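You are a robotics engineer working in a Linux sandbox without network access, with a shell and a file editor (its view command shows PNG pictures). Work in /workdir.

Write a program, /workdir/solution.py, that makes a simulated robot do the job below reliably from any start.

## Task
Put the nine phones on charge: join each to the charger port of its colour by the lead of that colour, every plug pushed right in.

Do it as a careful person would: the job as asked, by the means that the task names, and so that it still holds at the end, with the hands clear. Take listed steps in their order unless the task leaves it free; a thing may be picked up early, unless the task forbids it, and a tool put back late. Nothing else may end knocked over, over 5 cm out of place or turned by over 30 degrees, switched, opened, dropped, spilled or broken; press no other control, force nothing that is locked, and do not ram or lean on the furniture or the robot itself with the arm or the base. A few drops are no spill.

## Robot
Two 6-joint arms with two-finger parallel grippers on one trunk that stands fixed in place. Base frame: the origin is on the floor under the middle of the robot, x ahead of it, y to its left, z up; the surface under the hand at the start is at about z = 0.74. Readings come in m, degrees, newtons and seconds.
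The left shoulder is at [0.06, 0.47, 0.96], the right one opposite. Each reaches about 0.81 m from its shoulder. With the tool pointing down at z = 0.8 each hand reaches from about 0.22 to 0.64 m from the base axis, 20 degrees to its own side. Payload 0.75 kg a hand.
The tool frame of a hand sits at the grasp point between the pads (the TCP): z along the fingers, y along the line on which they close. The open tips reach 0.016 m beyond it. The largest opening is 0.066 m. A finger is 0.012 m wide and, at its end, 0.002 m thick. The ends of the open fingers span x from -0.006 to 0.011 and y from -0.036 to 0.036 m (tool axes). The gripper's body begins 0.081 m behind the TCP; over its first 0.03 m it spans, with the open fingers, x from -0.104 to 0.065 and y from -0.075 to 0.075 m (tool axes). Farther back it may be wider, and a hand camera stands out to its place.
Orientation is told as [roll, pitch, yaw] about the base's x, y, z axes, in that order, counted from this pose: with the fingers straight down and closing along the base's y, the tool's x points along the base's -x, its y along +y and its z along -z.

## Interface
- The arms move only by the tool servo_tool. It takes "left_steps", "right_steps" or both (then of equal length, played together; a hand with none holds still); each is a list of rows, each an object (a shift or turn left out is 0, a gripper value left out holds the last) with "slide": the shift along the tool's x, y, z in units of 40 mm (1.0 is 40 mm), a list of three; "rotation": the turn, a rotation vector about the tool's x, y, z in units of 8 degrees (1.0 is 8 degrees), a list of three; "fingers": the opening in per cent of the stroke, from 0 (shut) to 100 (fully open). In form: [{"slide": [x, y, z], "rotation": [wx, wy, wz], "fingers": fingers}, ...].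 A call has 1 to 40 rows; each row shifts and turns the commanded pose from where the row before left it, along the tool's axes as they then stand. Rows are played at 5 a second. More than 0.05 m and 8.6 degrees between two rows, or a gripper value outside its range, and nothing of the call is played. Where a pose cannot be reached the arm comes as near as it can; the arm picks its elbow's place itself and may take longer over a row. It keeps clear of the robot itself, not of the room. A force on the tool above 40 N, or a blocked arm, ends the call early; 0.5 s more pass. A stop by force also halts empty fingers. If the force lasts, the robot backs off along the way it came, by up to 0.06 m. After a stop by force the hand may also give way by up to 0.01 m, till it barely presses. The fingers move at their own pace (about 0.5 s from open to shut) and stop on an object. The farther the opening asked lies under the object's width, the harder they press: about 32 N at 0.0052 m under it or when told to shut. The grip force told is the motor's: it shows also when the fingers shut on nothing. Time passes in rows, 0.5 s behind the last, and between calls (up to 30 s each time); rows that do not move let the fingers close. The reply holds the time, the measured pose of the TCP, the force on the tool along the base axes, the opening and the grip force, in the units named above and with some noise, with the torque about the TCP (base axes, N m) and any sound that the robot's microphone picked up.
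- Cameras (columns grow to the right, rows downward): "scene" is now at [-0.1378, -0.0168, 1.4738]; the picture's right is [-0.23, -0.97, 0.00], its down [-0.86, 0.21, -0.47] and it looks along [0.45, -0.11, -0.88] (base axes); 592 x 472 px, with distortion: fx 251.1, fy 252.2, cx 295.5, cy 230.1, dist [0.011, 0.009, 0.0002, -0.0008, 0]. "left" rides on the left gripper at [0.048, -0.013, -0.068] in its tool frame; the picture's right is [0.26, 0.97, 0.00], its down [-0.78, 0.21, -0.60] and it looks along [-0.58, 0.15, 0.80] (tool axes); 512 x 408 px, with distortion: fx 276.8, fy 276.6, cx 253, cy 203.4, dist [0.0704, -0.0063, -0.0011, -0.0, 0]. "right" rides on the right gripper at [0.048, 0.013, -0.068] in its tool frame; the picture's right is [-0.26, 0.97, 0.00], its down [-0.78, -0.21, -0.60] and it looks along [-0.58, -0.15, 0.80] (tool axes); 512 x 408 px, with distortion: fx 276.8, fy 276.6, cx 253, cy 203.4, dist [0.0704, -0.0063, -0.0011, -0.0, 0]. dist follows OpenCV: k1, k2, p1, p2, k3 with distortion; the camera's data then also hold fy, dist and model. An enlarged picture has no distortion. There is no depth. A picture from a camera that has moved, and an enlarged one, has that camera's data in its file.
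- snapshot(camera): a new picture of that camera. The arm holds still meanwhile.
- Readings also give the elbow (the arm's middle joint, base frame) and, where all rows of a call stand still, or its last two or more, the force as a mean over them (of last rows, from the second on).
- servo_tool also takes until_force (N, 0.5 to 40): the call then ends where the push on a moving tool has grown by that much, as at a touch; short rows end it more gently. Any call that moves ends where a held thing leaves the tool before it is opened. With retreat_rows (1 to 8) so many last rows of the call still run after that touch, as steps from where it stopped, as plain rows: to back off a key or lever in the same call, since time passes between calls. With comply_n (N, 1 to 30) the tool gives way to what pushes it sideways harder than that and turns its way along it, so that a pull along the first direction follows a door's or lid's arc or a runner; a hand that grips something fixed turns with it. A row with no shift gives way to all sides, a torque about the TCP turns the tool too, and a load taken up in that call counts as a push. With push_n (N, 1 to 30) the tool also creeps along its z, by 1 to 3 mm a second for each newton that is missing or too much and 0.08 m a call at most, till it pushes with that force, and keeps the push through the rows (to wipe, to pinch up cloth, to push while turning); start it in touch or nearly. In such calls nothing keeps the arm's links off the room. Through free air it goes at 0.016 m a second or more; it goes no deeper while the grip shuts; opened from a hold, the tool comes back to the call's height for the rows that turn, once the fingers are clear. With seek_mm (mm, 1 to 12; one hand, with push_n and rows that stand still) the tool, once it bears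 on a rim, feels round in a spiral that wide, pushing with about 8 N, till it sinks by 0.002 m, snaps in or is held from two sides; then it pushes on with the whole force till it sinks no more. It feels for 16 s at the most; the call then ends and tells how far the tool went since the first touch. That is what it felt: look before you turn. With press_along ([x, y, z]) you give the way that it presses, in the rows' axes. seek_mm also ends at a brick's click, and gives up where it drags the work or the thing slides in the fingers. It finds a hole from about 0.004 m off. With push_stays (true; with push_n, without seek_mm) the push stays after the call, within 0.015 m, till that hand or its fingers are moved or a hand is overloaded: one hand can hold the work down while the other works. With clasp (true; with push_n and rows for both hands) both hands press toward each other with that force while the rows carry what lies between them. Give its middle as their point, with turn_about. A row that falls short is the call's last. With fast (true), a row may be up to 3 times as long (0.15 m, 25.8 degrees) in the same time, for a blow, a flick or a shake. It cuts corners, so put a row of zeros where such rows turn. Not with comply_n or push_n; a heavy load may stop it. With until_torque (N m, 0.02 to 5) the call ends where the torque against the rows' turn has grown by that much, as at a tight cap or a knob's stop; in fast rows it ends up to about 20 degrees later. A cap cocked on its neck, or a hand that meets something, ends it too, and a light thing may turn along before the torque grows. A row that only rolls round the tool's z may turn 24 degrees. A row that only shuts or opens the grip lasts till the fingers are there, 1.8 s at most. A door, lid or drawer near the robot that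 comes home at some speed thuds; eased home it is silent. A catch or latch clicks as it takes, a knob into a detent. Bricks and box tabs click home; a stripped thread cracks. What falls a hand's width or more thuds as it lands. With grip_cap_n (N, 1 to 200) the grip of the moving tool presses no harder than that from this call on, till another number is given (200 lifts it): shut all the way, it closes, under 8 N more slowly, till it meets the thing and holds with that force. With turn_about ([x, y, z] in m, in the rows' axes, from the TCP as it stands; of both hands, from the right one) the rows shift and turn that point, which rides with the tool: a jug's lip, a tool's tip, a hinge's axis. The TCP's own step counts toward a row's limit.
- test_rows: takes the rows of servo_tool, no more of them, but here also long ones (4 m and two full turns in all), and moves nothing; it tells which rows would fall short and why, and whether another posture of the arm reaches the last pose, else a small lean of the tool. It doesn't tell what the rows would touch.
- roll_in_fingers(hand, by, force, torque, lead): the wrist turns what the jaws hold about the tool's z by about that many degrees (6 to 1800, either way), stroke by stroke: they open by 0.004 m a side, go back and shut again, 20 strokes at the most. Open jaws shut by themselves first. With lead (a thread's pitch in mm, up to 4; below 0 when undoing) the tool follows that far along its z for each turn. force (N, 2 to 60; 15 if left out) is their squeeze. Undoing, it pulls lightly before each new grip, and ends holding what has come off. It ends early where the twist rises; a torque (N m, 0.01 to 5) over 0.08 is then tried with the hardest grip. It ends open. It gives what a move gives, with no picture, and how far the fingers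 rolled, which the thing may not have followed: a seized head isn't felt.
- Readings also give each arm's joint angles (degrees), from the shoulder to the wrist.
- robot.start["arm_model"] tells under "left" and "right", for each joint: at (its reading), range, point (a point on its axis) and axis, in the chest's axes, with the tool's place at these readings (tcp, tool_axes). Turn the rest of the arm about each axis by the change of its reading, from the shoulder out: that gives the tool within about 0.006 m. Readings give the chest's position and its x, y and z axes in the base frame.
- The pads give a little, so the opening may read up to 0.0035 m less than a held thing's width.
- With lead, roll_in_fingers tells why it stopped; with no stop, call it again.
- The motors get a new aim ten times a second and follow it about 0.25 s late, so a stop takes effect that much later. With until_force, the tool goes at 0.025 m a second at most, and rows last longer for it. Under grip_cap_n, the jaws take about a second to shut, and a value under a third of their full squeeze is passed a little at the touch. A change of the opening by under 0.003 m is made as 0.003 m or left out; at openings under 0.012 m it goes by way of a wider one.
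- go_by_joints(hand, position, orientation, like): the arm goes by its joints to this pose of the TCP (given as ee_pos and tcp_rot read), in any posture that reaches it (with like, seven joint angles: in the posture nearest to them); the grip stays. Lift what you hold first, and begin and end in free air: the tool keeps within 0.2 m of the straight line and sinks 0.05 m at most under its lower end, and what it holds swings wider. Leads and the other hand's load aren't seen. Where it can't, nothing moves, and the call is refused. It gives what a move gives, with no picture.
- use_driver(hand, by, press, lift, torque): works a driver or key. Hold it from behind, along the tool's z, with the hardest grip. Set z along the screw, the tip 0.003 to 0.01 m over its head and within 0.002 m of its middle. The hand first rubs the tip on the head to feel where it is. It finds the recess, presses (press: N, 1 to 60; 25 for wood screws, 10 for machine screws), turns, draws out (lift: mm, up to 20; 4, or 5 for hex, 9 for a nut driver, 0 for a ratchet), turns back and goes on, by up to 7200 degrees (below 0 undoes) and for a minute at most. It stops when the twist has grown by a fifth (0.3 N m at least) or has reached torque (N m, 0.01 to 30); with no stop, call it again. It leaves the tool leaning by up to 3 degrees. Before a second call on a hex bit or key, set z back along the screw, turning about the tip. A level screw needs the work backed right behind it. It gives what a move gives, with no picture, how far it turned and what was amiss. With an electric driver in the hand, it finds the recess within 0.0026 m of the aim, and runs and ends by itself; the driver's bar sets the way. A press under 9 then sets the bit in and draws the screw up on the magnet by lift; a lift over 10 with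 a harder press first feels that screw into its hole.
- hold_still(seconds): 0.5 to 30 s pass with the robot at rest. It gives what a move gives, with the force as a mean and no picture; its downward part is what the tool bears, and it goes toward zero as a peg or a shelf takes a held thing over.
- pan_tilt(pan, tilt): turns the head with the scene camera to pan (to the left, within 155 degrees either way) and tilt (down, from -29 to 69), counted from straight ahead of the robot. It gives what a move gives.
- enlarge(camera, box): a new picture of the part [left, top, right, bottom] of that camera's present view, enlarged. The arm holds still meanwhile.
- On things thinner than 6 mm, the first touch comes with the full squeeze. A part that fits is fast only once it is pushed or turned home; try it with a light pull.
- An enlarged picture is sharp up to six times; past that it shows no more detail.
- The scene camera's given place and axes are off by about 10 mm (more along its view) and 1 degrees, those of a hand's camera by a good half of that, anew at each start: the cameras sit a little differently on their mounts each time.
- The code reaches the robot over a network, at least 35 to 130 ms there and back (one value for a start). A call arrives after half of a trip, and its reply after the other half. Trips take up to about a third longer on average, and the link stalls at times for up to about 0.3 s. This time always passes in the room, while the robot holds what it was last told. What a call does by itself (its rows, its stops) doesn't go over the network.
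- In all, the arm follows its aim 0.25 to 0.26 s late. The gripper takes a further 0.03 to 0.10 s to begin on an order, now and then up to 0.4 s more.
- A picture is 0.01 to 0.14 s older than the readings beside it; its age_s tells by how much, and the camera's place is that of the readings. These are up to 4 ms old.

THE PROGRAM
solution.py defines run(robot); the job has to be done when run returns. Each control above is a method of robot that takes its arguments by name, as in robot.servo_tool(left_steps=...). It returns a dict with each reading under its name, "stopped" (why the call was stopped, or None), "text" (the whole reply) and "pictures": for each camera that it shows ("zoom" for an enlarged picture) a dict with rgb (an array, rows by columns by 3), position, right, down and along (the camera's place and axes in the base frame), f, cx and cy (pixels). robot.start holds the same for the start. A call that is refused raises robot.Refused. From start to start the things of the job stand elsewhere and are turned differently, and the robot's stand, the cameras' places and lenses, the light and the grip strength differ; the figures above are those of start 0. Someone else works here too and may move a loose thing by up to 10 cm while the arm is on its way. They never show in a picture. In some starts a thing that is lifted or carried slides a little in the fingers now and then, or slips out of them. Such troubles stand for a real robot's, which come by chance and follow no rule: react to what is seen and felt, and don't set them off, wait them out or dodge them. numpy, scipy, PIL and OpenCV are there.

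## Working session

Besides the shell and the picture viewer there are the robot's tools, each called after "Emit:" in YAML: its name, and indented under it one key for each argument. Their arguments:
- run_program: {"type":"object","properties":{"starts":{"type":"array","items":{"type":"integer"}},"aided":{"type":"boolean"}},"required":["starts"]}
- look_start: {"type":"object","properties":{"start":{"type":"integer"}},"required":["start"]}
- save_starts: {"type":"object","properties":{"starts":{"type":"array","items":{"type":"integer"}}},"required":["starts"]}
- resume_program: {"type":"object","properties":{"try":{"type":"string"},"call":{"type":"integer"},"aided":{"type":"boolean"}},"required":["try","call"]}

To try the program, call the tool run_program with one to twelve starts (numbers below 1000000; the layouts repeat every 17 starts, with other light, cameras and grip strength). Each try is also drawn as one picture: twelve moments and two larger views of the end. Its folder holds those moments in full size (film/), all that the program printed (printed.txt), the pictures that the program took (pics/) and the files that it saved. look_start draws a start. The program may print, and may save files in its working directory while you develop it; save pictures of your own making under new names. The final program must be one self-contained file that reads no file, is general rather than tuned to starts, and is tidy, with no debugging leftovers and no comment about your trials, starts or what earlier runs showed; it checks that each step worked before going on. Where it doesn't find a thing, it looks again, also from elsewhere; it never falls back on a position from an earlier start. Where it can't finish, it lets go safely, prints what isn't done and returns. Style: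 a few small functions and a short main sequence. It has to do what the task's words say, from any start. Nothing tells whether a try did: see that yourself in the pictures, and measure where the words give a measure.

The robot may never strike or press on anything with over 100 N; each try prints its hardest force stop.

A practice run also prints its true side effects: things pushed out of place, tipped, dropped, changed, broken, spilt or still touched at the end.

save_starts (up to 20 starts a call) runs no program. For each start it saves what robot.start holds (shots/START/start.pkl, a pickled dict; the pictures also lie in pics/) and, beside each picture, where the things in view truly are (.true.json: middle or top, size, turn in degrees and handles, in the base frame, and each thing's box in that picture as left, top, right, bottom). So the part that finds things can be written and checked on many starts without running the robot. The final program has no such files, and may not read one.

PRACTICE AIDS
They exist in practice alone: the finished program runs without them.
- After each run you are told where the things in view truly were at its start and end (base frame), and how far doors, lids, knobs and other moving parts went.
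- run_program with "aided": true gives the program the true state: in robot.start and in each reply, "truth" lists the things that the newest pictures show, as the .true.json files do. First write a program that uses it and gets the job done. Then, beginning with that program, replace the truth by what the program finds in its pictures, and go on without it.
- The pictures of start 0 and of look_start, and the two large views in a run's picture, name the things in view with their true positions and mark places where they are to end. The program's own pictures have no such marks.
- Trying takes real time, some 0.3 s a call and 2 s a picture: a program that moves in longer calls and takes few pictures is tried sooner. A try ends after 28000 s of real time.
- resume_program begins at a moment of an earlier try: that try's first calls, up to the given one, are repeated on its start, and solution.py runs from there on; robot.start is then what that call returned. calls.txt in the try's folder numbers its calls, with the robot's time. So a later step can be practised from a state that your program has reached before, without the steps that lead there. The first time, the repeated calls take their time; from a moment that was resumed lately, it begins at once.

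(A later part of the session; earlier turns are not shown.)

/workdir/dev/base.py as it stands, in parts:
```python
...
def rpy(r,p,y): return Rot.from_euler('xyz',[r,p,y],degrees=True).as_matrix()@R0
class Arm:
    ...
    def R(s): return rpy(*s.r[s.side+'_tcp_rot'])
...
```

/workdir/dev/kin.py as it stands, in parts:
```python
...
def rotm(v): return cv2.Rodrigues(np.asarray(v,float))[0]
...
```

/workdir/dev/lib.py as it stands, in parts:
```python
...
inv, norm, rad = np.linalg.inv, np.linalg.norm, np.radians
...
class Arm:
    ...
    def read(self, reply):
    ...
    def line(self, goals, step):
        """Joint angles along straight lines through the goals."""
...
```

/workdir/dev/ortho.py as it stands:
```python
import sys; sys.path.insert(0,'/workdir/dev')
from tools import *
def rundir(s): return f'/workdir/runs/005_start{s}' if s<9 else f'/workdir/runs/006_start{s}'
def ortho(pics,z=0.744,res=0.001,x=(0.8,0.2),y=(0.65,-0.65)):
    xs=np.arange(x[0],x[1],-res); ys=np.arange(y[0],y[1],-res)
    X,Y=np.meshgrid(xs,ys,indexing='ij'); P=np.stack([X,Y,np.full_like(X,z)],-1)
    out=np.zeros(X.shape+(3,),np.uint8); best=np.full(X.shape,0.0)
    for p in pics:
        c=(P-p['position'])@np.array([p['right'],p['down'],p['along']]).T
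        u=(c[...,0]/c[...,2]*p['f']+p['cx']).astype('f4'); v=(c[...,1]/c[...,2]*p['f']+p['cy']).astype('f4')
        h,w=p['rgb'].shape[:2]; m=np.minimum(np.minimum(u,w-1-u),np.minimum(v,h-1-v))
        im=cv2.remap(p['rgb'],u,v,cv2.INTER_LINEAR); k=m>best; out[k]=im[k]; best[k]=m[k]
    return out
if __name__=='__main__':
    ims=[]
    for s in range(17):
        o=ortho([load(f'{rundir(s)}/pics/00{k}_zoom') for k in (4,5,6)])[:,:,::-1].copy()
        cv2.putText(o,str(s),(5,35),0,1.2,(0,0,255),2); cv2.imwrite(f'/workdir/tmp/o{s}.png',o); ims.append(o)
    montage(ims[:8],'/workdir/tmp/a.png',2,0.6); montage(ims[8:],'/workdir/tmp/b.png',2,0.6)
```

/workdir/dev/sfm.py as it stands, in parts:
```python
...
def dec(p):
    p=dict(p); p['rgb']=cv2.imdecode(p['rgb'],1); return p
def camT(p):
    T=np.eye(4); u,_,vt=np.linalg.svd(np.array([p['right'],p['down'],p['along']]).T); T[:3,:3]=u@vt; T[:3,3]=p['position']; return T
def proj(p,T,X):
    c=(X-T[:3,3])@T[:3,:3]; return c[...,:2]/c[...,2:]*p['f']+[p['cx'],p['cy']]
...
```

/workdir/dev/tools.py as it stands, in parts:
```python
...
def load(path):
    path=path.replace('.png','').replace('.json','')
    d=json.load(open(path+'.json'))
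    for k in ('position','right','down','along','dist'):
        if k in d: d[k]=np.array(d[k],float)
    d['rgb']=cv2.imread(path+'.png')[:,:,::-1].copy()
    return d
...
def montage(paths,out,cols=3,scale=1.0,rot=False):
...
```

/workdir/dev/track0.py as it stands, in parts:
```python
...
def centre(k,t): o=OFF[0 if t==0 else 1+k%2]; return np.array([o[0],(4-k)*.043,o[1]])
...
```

Emit:
run_program:
  starts: [17]

```text
start 17: the program ran to its end; ended at 99 s after 95 calls; force stops 0; side effects: none; picture: runs/015_start17/film.png
truly, at the start (base frame, m): red charging lead middle [0.26, 0.075, 0.742]; red large plug middle [0.326, 0.123, 0.744], turned -69.0 degrees; red small plug middle [0.34, 0.083, 0.743], turned -69.0 degrees; blue charging lead middle [0.572, -0.361, 0.742]; blue large plug middle [0.65, -0.335, 0.744], turned -86.0 degrees; blue small plug middle [0.651, -0.377, 0.743], turned -86.0 degrees; yellow charging lead middle [0.312, 0.298, 0.742]; yellow large plug middle [0.392, 0.316, 0.744], turned -93.0 degrees; yellow small plug middle [0.388, 0.274, 0.743], turned -92.0 degrees; green charging lead middle [0.425, -0.475, 0.742]; green large plug middle [0.497, -0.435, 0.744], turned -76.0 degrees; green small plug middle [0.505, -0.476, 0.743], turned -76.0 degrees; pink charging lead middle [0.272, -0.255, 0.742]; pink large plug middle [0.347, -0.224, 0.744], turned -82.0 degrees; pink small plug middle [0.351, -0.266, 0.743], turned -82.0 degrees; orange charging lead middle [0.615, 0.234, 0.742]
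truly, at the end (base frame, m): red charging lead middle [0.26, 0.075, 0.742]; red large plug middle [0.326, 0.123, 0.744], turned -69.0 degrees; red small plug middle [0.34, 0.083, 0.743], turned -69.0 degrees; blue charging lead middle [0.572, -0.361, 0.742]; blue large plug middle [0.65, -0.335, 0.744], turned -86.0 degrees; blue small plug middle [0.651, -0.377, 0.743], turned -86.0 degrees; yellow charging lead middle [0.312, 0.298, 0.742]; yellow large plug middle [0.392, 0.316, 0.744], turned -93.0 degrees; yellow small plug middle [0.388, 0.274, 0.743], turned -92.0 degrees; green charging lead middle [0.425, -0.475, 0.742]; green large plug middle [0.497, -0.435, 0.744], turned -76.0 degrees; green small plug middle [0.505, -0.476, 0.743], turned -76.0 degrees; pink charging lead middle [0.272, -0.255, 0.742]; pink large plug middle [0.347, -0.224, 0.744], turned -82.0 degrees; pink small plug middle [0.351, -0.266, 0.743], turned -82.0 degrees; orange charging lead middle [0.615, 0.234, 0.742]
```

```bash
cd /workdir; cat runs/015_start17/log.txt
```

```text
14 hold 17.8
14      0.03  0.05 -0.09 -0.07 -0.06 -0.02 -0.01  0.03  0.06 -0.10 -0.07 -0.06
14      0.26  0.29  0.30  0.32  0.34  0.24  0.26  0.23  0.27  0.25  0.29  0.32
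14      0.12  0.07  0.22  0.19  0.18  0.14  0.12 -0.05 -0.07  0.08  0.04  0.05
26 zero 27.0
26     -0.05 -0.03 -0.02 -0.01 -0.00  0.01  0.01  0.01  0.02 -0.14 -0.13 -0.13
26      0.33  0.22  0.23  0.24  0.25  0.28  0.28  0.26  0.29  0.24  0.27  0.27
26      0.04  0.01 -0.00 -0.01 -0.02 -0.03 -0.03 -0.04 -0.05  0.10  0.09  0.09
38 other 36.1
38     -0.12 -0.11 -0.11 -0.10 -0.09 -0.08 -0.08 -0.07 -0.07 -0.07 -0.06 -0.06
38      0.28  0.30  0.30  0.31  0.18  0.20  0.20  0.21  0.21  0.22  0.23  0.23
38      0.07  0.06  0.06  0.05  0.03  0.04  0.04  0.03  0.03  0.03  0.02  0.02
46 zero8 53.4
46     -0.05 -0.04 -0.02  0.00 -0.15 -0.14 -0.13 -0.13
46      0.26  0.27  0.29  0.34  0.32  0.26  0.29  0.29
46      0.01 -0.01 -0.02 -0.05  0.11  0.00 -0.01 -0.01
58 play 62.5
58     -0.13 -0.12 -0.12 -0.12 -0.12 -0.11 -0.11 -0.11 -0.11 -0.11 -0.11 -0.10
58      0.29  0.30  0.30  0.30  0.30  0.31  0.32  0.32  0.32  0.32  0.32  0.31
58     -0.01 -0.02 -0.02 -0.02 -0.02 -0.03 -0.03 -0.03 -0.03 -0.03 -0.03 -0.06
70 hold 77.6
70     -0.09 -0.09 -0.08 -0.09 -0.08 -0.08 -0.07 -0.07 -0.07 -0.07 -0.07 -0.06
70      0.17  0.17  0.19  0.18  0.20  0.20  0.21  0.21  0.21  0.21  0.21  0.22
70     -0.08 -0.08 -0.09 -0.07 -0.07 -0.07 -0.09 -0.09 -0.09 -0.09 -0.09 -0.10
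82 shut 87.1
82     -0.13 -0.14 -0.15 -0.16 -0.16 -0.17 -0.17 -0.18 -0.19 -0.19 -0.19 -0.20
82     -0.04 -0.05 -0.06 -0.07 -0.07 -0.09 -0.09  0.05  0.04  0.04  0.04  0.03
82     -0.11 -0.11 -0.08 -0.08 -0.08 -0.06 -0.06 -0.05 -0.04 -0.04 -0.04 -0.03
95 park 99.0
95      0.13  0.15 -0.02 -0.00 -0.00  0.01  0.01 -0.01 -0.02 -0.01 -0.01 -0.01
95      0.12  0.20  0.18  0.13  0.09  0.18  0.14  0.17  0.16  0.23  0.21  0.20
95     -0.04 -0.05  0.15  0.09  0.10  0.08  0.09  0.15  0.15  0.17  0.17  0.17
95 real 94 cpu 0
```

```bash
cd /workdir
python -c "
import sys; sys.path.insert(0,'dev')
from tools import *
montage([cv2.imread(f'tmp/o{s}.png') for s in range(1,17)],'tmp/a.png',3,0.5)
"
```

```text
(no output)
```

View /workdir/tmp/a.png

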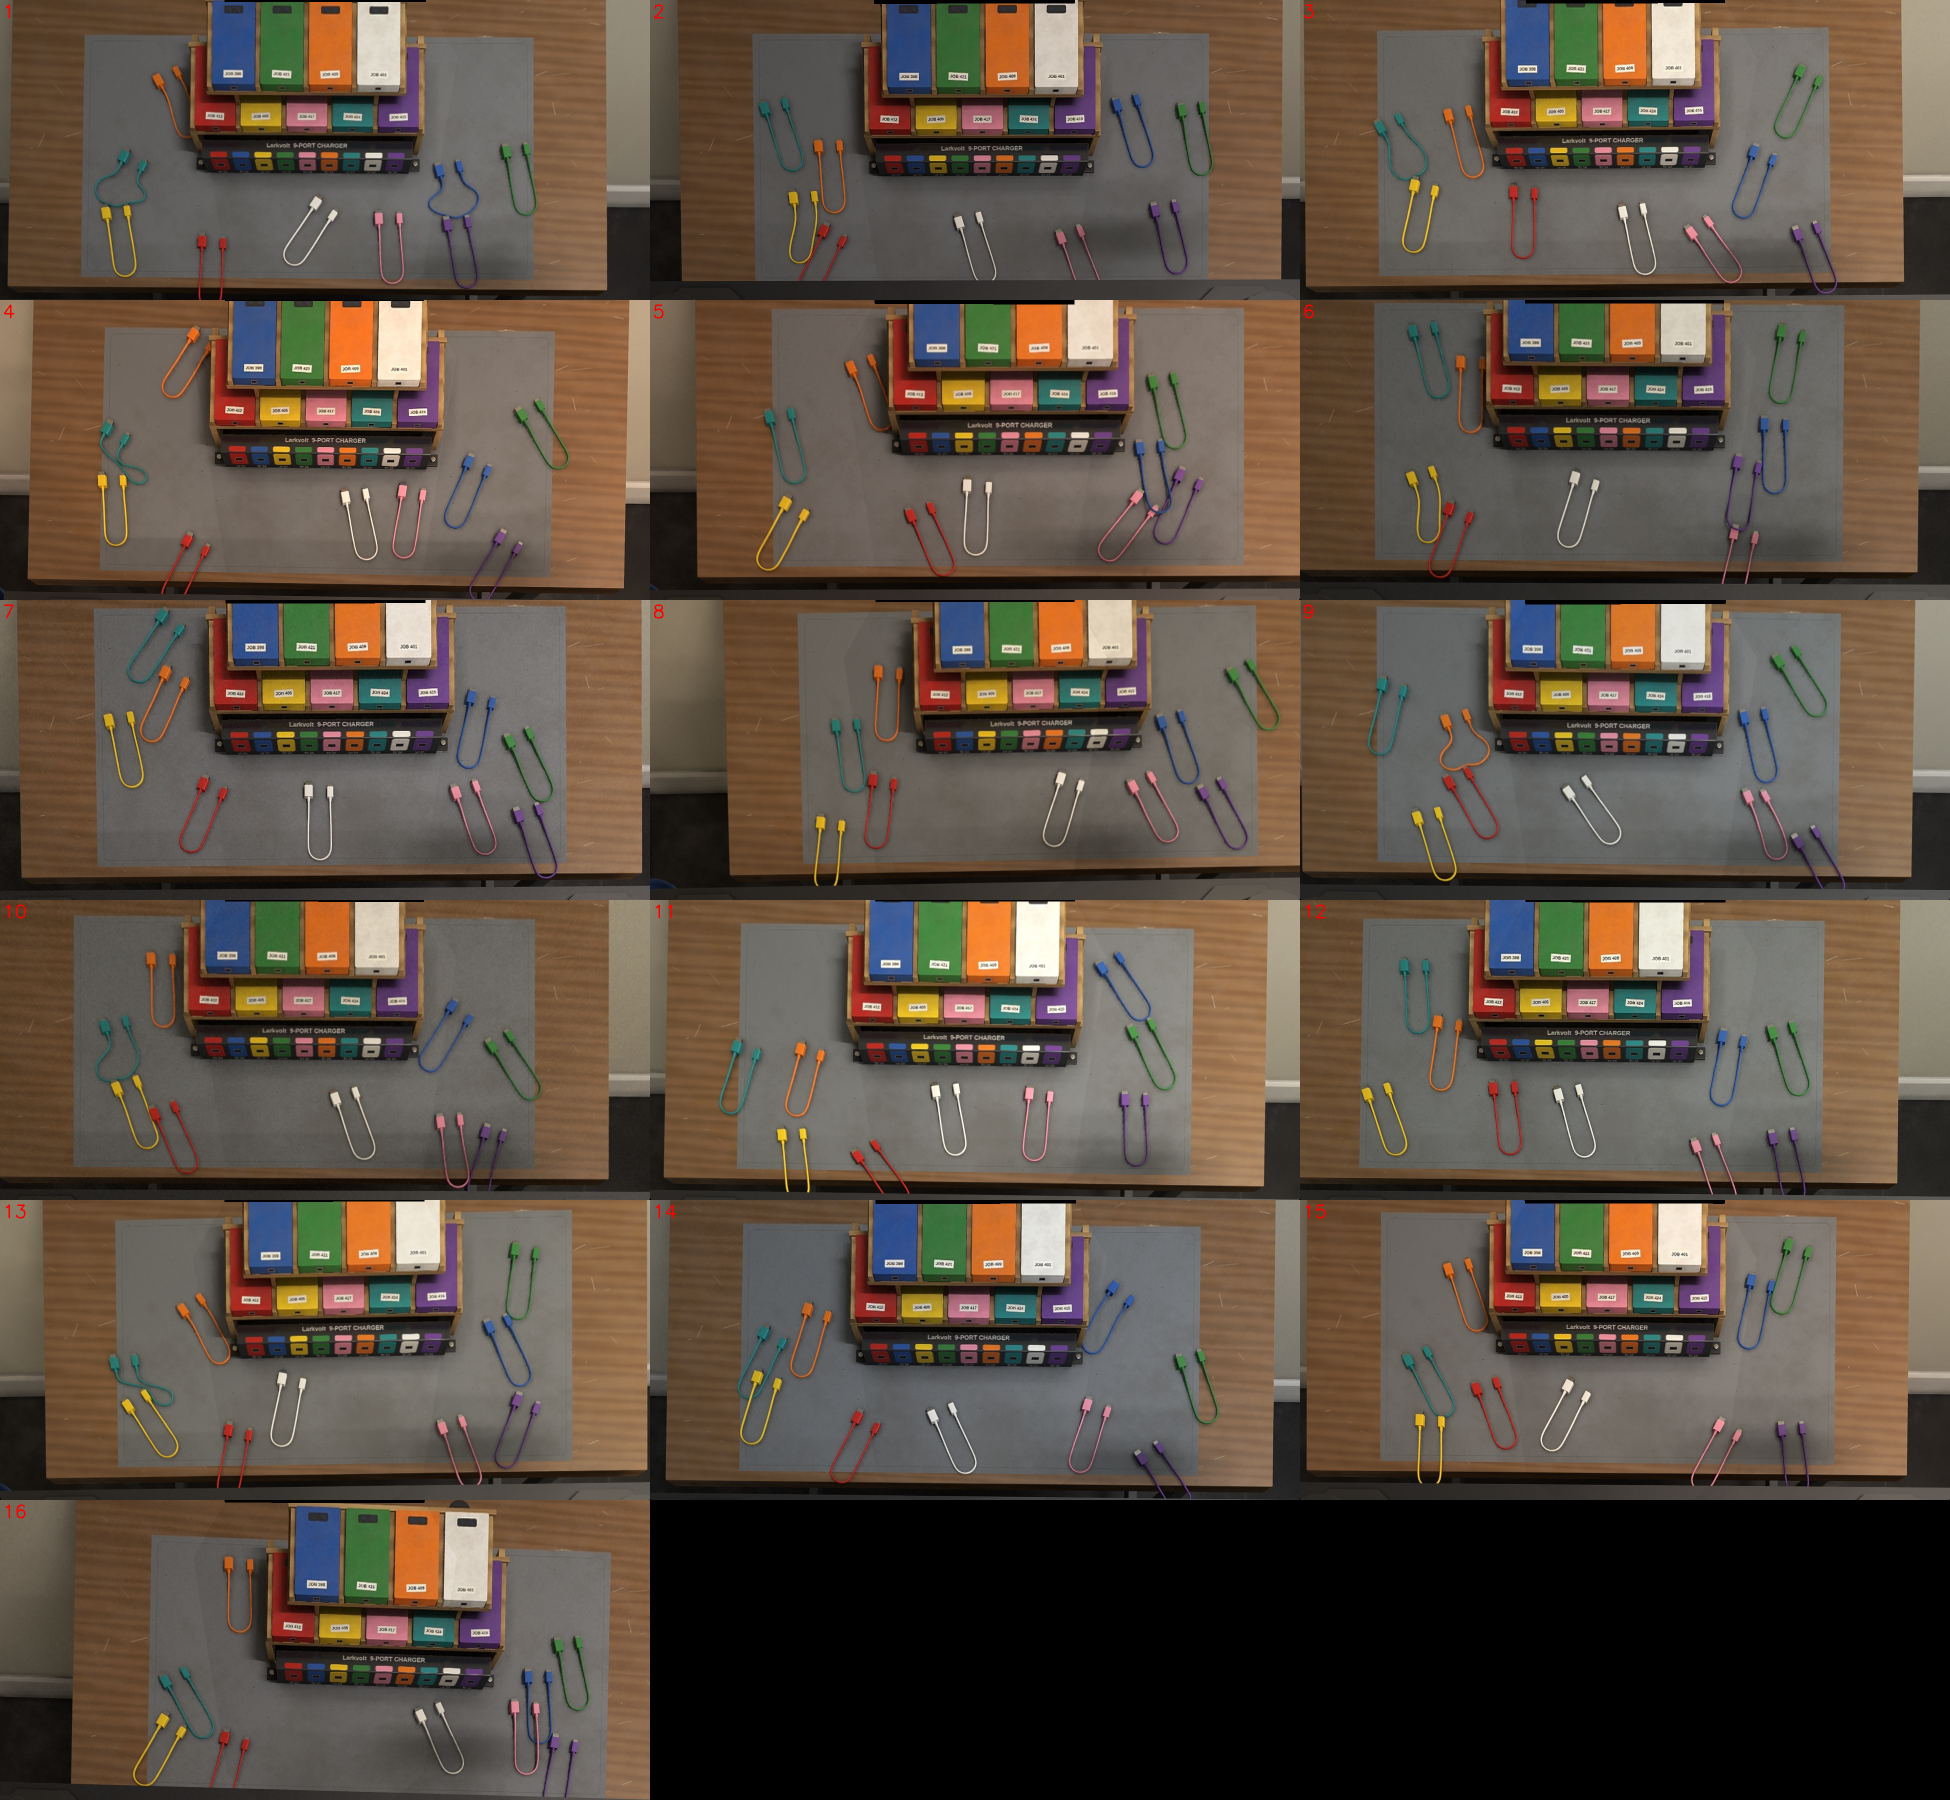

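```bash
cd /workdir/dev; cat > a3.py <<'E'
from sfm import *
ims=[]
for s in (0,17):
    d=pickle.load(open(f'/workdir/runs/007_start{s}/log.pkl','rb'))
    for e in [e for e in d['log'] if e['tag']=='fingers'][2:6]:
        p=dec(e['pics'][1]); r=e['r']; sd=e['side']; w=r[sd+'_width']; R=rpy(*r[sd+'_tcp_rot']); t=np.array(r[sd+'_ee_pos'])
        im=np.clip(p['rgb'][:,:,::-1]*1.5,0,255).astype('u1').copy()
        X=np.array([[x,sy*(w/2+o),.016] for x in (-.006,.006) for sy in (1,-1) for o in (0,)])@R.T+t
        for u in proj(p,camT(p),X): cv2.circle(im,tuple(u.astype(int)),3,(0,0,255),-1)
        ims.append(im); print(sd,w,(camT(p)[:3,3]-t)@R*1000)
montage(ims,'/workdir/tmp/a.png',4,0.95,rot=True)
E
python a3.py
```

```text
left 0.0459 [ 48.5334 -13.6255 -68.2603]
right 0.0459 [ 48.6974  12.6757 -67.9911]
left 0.03 [ 48.1205 -13.6305 -68.3295]
right 0.03 [ 48.6774  12.3901 -68.0044]
left 0.046 [ 46.7757 -14.062  -67.3194]
right 0.046 [ 48.2576  11.452  -67.8176]
left 0.03 [ 46.6332 -14.0689 -67.0962]
right 0.03 [ 48.1713  11.5518 -67.7668]
```

View /workdir/tmp/a.png

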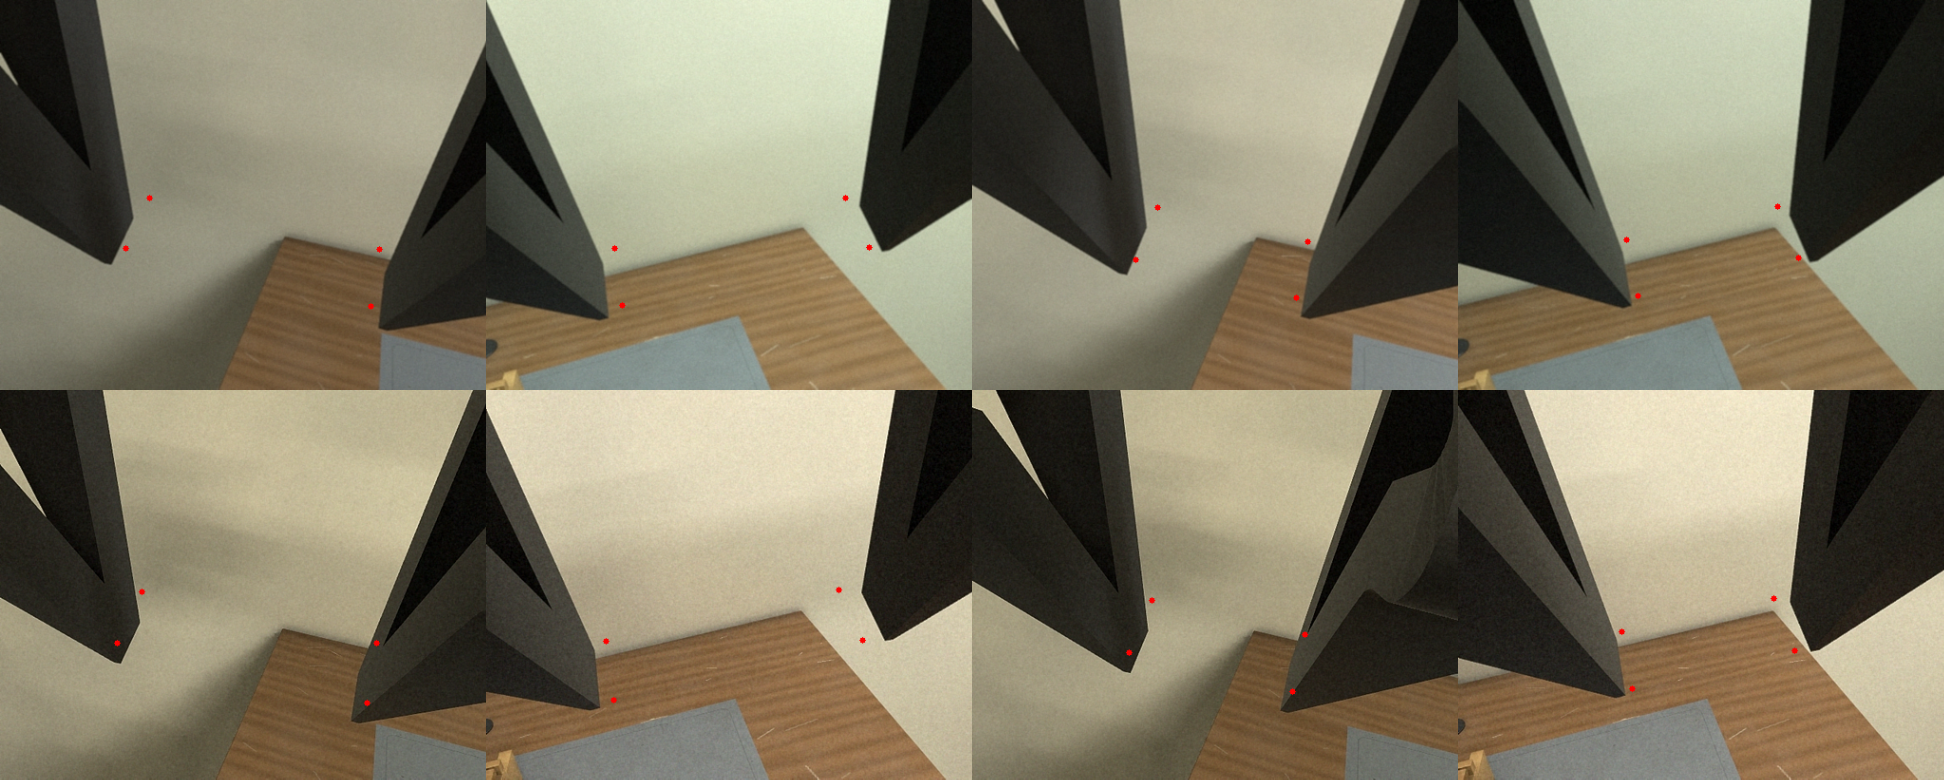

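```bash
cd /workdir/dev; cat > a3.py <<'E'
from sfm import *
from scipy.optimize import least_squares
data=[]
for si,s in enumerate((0,17)):
    d=pickle.load(open(f'/workdir/runs/007_start{s}/log.pkl','rb'))
    for e in [e for e in d['log'] if e['tag']=='fingers'][0:8]:
        p=dec(e['pics'][1]); r=e['r']; sd=e['side']; w=r[sd+'_width']; T=np.eye(4); T[:3,:3]=rpy(*r[sd+'_tcp_rot']); T[:3,3]=r[sd+'_ee_pos']
        if w>0.06: continue
        g=cv2.GaussianBlur(p['rgb'].max(2).astype('f4'),(0,0),.8)
        m=cv2.morphologyEx((g<78).astype('u1'),cv2.MORPH_OPEN,np.ones((3,3)))
        c=np.vstack([c[:,0] for c in cv2.findContours(m,cv2.RETR_EXTERNAL,cv2.CHAIN_APPROX_NONE)[0] if len(c)>300]).astype(float)
        c=c[(c[:,0]>3)&(c[:,0]<508)&(c[:,1]>3)&(c[:,1]<405)][::3]
        data.append((si*2+(sd=='right'),p,np.linalg.inv(T)@camT(p),w,c))
def verts(m,w):
    V=np.array([[-6,m[0],16],[m[1],m[2],-14],[m[3],m[4],m[5]],[m[3],m[4]+m[6],m[5]],[m[7],m[8],1]])
    return [(V+[0,w*500,0])*[1,s,1]/1000 for s in(1,-1)]
def segs(x,k,p,C,w):
    v=x[9+6*k:15+6*k]; C=C.copy(); C[:3,3]+=v[:3]/1000; C[:3,:3]=rotm(np.radians(v[3:]))@C[:3,:3]
    U=[proj(p,C,V) for V in verts(x,w)]
    return np.array([[u[i],u[j]] for u in U for i,j in ((1,0),(0,2),(2,3),(3,4))])
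def dist(S,c):
    a=S[:,0][None]; e=(S[:,1]-S[:,0])[None]; t=((c[:,None]-a)*e).sum(2)/(e*e).sum(2)
    d=np.linalg.norm(c[:,None]-a-np.clip(t,0,1)[...,None]*e,axis=2); j=d.argmin(1); i=np.arange(len(c))
    return d[i,j],j,t[i,j]
x=np.r_[1,-12,1,6,1,16,1.5,12,10,np.zeros(24)].astype(float)
for k,t in enumerate(([-2,0,2],[-1,0,4],[-3,0,1],[-1,0,4])): x[9+6*k:12+6*k]=t
for R in (40,30,20,12,8,5,3,3):
    sel=[]
    for k,p,C,w,c in data:
        d,j,t=dist(segs(x,k,p,C,w),c); ok=(d<R)&(t>0)&(t<1); sel.append((c[ok],j[ok]))
    def f(x):
        out=[]
        for (k,p,C,w,_),(c,j) in zip(data,sel):
            S=segs(x,k,p,C,w)[j]; e=S[:,1]-S[:,0]; e/=np.linalg.norm(e,axis=1)[:,None]; q=c-S[:,0]; out.append(q[:,0]*e[:,1]-q[:,1]*e[:,0])
        return np.concatenate(out+[(x[9:].reshape(4,6)/[5,5,5,.5,.5,.5]).ravel(),(x[:9]-[1,-12,1,6,1,16,1.5,12,10])/[1,5,2,.5,1,1,1,8,8]])
    r=least_squares(f,x,loss='soft_l1',f_scale=max(1,R/6),max_nfev=8); x=r.x
print(x[:9],x[9:].reshape(4,6),np.median(np.abs(r.fun)),len(r.fun))
ims=[]
for k,p,C,w,c in data[:3]+data[-3:]:
    im=np.clip(p['rgb'][:,:,::-1]*1.5,0,255).astype('u1').copy()
    for a,b in segs(x,k,p,C,w): cv2.line(im,tuple((a*16).astype(int)),tuple((b*16).astype(int)),(0,0,255),1,cv2.LINE_AA,4)
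    ims.append(im)
montage(ims,'/workdir/tmp/a.png',3,0.8,rot=True)
E
python a3.py
```

```text
[ -0.0753 -17.0289   3.1096   3.7677  -0.0585  16.3028   1.5805   6.5322   9.0179] [[-7.9464  1.5464  5.0209 -0.0695  0.084   0.671 ]
 [-7.187   1.3692  8.8616  1.0266 -0.6856  1.3298]
 [-2.0195 -2.7203 -8.9093 -0.4332 -0.1224 -0.5936]
 [-8.3308 -0.3618 10.4811  0.3609  0.0576 -0.2335]] 0.49073183673680065 2384
```

View /workdir/tmp/a.png

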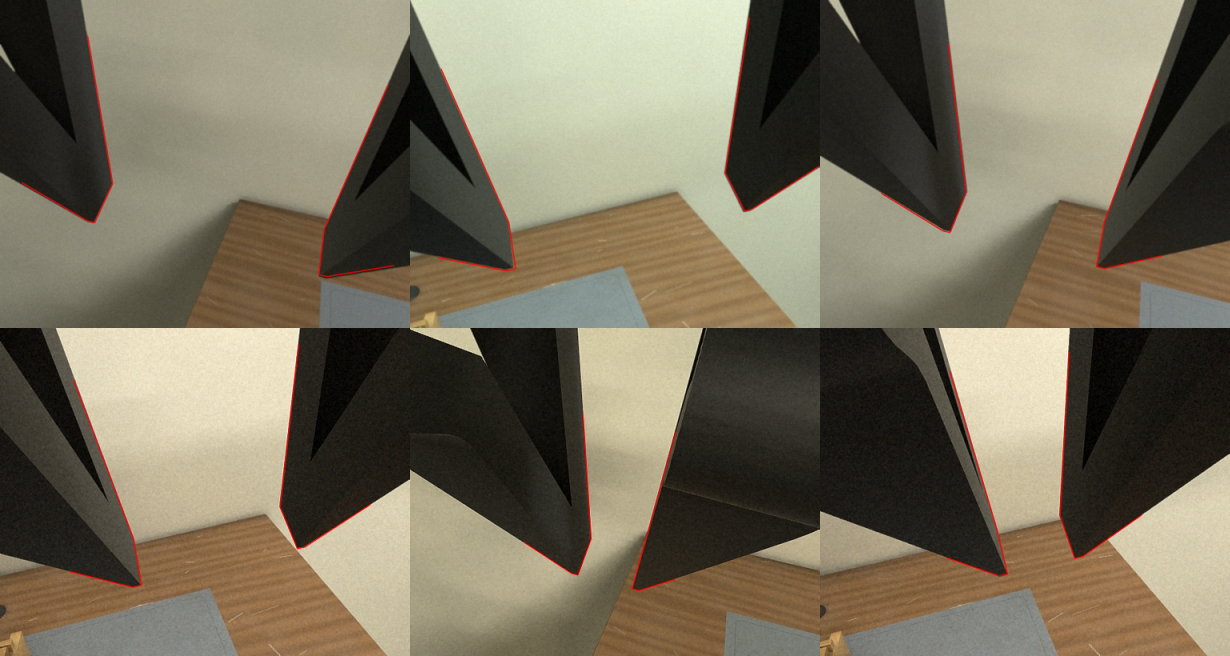

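```bash
cd /workdir/dev; python - <<'E'
s=open('a3.py').read()
s=s.replace("V=np.array([[-6,m[0],16],[m[1],m[2],-14],[m[3],m[4],m[5]],[m[3],m[4]+m[6],m[5]],[m[7],m[8],1]])","V=np.array([[-6,m[0],16],[m[1],m[0],-14],[m[3],m[0],m[5]],[m[3],m[0]+m[6],m[5]],[m[7],m[8],1]])")
s=s.replace("x=np.r_[1,-12,1,6,1,16,1.5,12,10,np.zeros(24)]","x=np.r_[0,-12,1,5,1,16,1.5,8,9,np.zeros(24)]")
s=s.replace("([-2,0,2],[-1,0,4],[-3,0,1],[-1,0,4])","([-7,1,5],[-7,1,8],[-4,-1,-2],[-8,0,10])")
s=s.replace("for R in (40,30,20,12,8,5,3,3)","for R in (30,20,20,12,12,8,8,5,3,3)").replace("max_nfev=8","max_nfev=20")
s+="""
for k,p,C,w,c in data:
    d,j,t=dist(segs(x,k,p,C,w),c); print(k,w,[(int((j[d<3]==i).sum()),round(float(np.mean(d[(d<3)&(j==i)])),1)) for i in (0,1,3,4,5,7)])
"""
open('a3.py','w').write(s)
E
python a3.py 2>&1 | grep -v -i warn
```

```text
  return _methods._mean(a, axis=axis, dtype=dtype,
  ret = ret.dtype.type(ret / rcount)
[ 0.8175 -8.1722  1.      4.8747  1.     15.431   0.1104  8.6534  5.44  ] [[ -5.341    7.0339  -0.6402   3.2164   0.2191   2.1062]
 [ -5.396   -2.6222   4.1145  -1.317   -0.1614   0.1379]
 [  0.6682   4.1107 -14.6156   2.9692   0.0548   1.0964]
 [ -5.5109  -3.887    5.9909  -2.0986  -0.2896  -0.9997]] 0.6821677371636765 1479
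0 0.0459 [(44, 0.4), (17, 0.9), (20, 1.4), (36, 1.2), (0, nan), (0, nan)]
1 0.0459 [(45, 0.4), (19, 0.5), (19, 0.6), (23, 1.3), (17, 0.4), (21, 0.6)]
0 0.03 [(44, 1.1), (17, 0.6), (17, 1.3), (40, 0.6), (19, 1.6), (16, 0.7)]
1 0.03 [(36, 1.3), (2, 1.6), (16, 0.6), (48, 0.4), (17, 0.4), (18, 0.1)]
0 0.013 [(20, 1.3), (18, 1.4), (15, 0.6), (32, 1.4), (2, 1.6), (12, 0.6)]
1 0.013 [(19, 1.4), (1, 1.5), (13, 0.7), (28, 1.3), (17, 1.5), (17, 1.0)]
2 0.046 [(36, 0.5), (15, 0.7), (16, 0.3), (25, 0.5), (0, nan), (0, nan)]
3 0.046 [(47, 1.1), (20, 1.6), (20, 0.7), (49, 0.8), (17, 1.5), (22, 0.6)]
2 0.03 [(36, 0.7), (15, 0.5), (15, 0.5), (25, 0.8), (0, nan), (0, nan)]
3 0.03 [(46, 0.9), (20, 1.4), (17, 0.5), (49, 0.8), (19, 0.5), (19, 0.7)]
2 0.013 [(18, 1.1), (16, 0.9), (13, 0.4), (25, 1.4), (1, 1.2), (11, 0.9)]
3 0.013 [(27, 1.5), (1, 0.1), (13, 0.4), (30, 1.5), (11, 2.3), (16, 0.5)]
```

```bash
cd /workdir
cd dev; cat > a4.py <<'E'
from ortho import *
np.set_printoptions(precision=2,suppress=True,linewidth=200)
NOM=np.array([(150,25,25),(30,65,140),(175,155,25),(35,100,40),(175,105,135),(180,90,20),(25,105,110),(180,180,175),(85,40,130)],float)
acc=[[] for _ in range(12)]
for s in range(17):
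    pics=[load(f'{rundir(s)}/pics/00{k}_zoom') for k in (4,5,6)]
    o=ortho(pics,z=.76).astype('f4'); mat=np.median(o[380:520,300:1000].reshape(-1,3),0); n=cv2.GaussianBlur(o/mat.astype('f4'),(0,0),.7)
    u=n/np.linalg.norm(n,axis=2,keepdims=True).clip(1e-3); N=NOM/np.linalg.norm(NOM,axis=1)[:,None]
    c=(u@N.T).argmax(2); ok=(n.max(2)>.5)&((c!=7)|(n.min(2)>1.2))
    sc=sum(np.roll(cv2.blur(((c==k)&ok).astype('f4'),(30,18)),(4-k)*43,1) for k in range(9))
    j=np.unravel_index(sc.argmax(),sc.shape); x,y=.8-j[0]/1000,.65-j[1]/1000
    print(s,mat,round(x,3),round(y,3),round(float(sc.max()),1))
    for k in range(9):
        P=np.array([[x+(.14 if k%2 else .075)+a,y+(4-k)*.043+b+(0.027 if not k%2 else 0),.84 if k%2 else .80] for a in(0,.004) for b in (-.002,.002)]); p=pics[1]
        cc=(P-p['position'])@np.array([p['right'],p['down'],p['along']]).T; uv=(cc[:,:2]/cc[:,2:]*p['f']+[p['cx'],p['cy']]).astype(int).clip(0,[591,p['rgb'].shape[0]-1])
        acc[k].append(np.median(p['rgb'][uv[:,1],uv[:,0]],0)/mat)
    o=ortho(pics)/mat
    acc[9].append(np.median(o[100:500,1200:1240].reshape(-1,3),0))
    t=json.load(open(f'/workdir/shots/{s}/pics/000_scene.true.json'))
for k in range(10):
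    a=np.array(acc[k]); u=a/np.linalg.norm(a,axis=1)[:,None]; m=np.median(u,0); m/=np.linalg.norm(m)
    print(k,np.median(a,0),np.sort(np.degrees(np.arccos((u@m).clip(-1,1))))[[8,13,15,16]])
E
python a4.py
```

```text
0 [106. 110. 106.] 0.49 -0.07 7.3
1 [98. 97. 95.] 0.471 0.035 7.8
2 [85. 82. 80.] 0.464 -0.014 7.6
3 [110. 106. 101.] 0.48 0.043 7.7
4 [119. 107.  97.] 0.481 -0.001 7.6
5 [108.  97.  88.] 0.493 -0.068 6.9
6 [90. 88. 84.] 0.517 0.033 7.2
7 [102.  98.  95.] 0.496 -0.014 7.0
8 [100.  93.  85.] 0.5 -0.109 7.4
9 [103. 104. 103.] 0.494 0.03 7.4
10 [94. 91. 85.] 0.484 0.04 7.5
11 [122. 119. 113.] 0.486 0.021 7.6
12 [110. 110. 106.] 0.494 0.07 7.1
13 [109. 105.  97.] 0.503 -0.036 7.5
14 [ 99. 100. 103.] 0.486 0.012 7.3
15 [113. 107. 100.] 0.506 0.034 7.4
16 [93. 90. 86.] 0.443 -0.115 6.9
0 [1.27 0.35 0.3 ] [0.8  1.46 2.   2.14]
1 [0.49 0.79 1.4 ] [0.38 0.64 0.94 1.06]
2 [0.53 0.4  0.07] [2.39 2.7  2.96 3.69]
3 [0.6  1.17 0.61] [0.34 0.6  0.9  0.97]
4 [0.54 0.31 0.34] [2.48 3.35 3.76 5.46]
5 [2.14 1.15 0.42] [0.54 1.07 1.17 1.26]
6 [0.13 0.3  0.28] [1.96 2.92 3.4  4.03]
7 [2.26 2.24 2.19] [0.54 0.8  1.02 1.56]
8 [0.26 0.16 0.31] [1.75 2.95 3.31 3.73]
9 [1.35 1.08 0.81] [0.8  3.78 8.65 8.67]
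```

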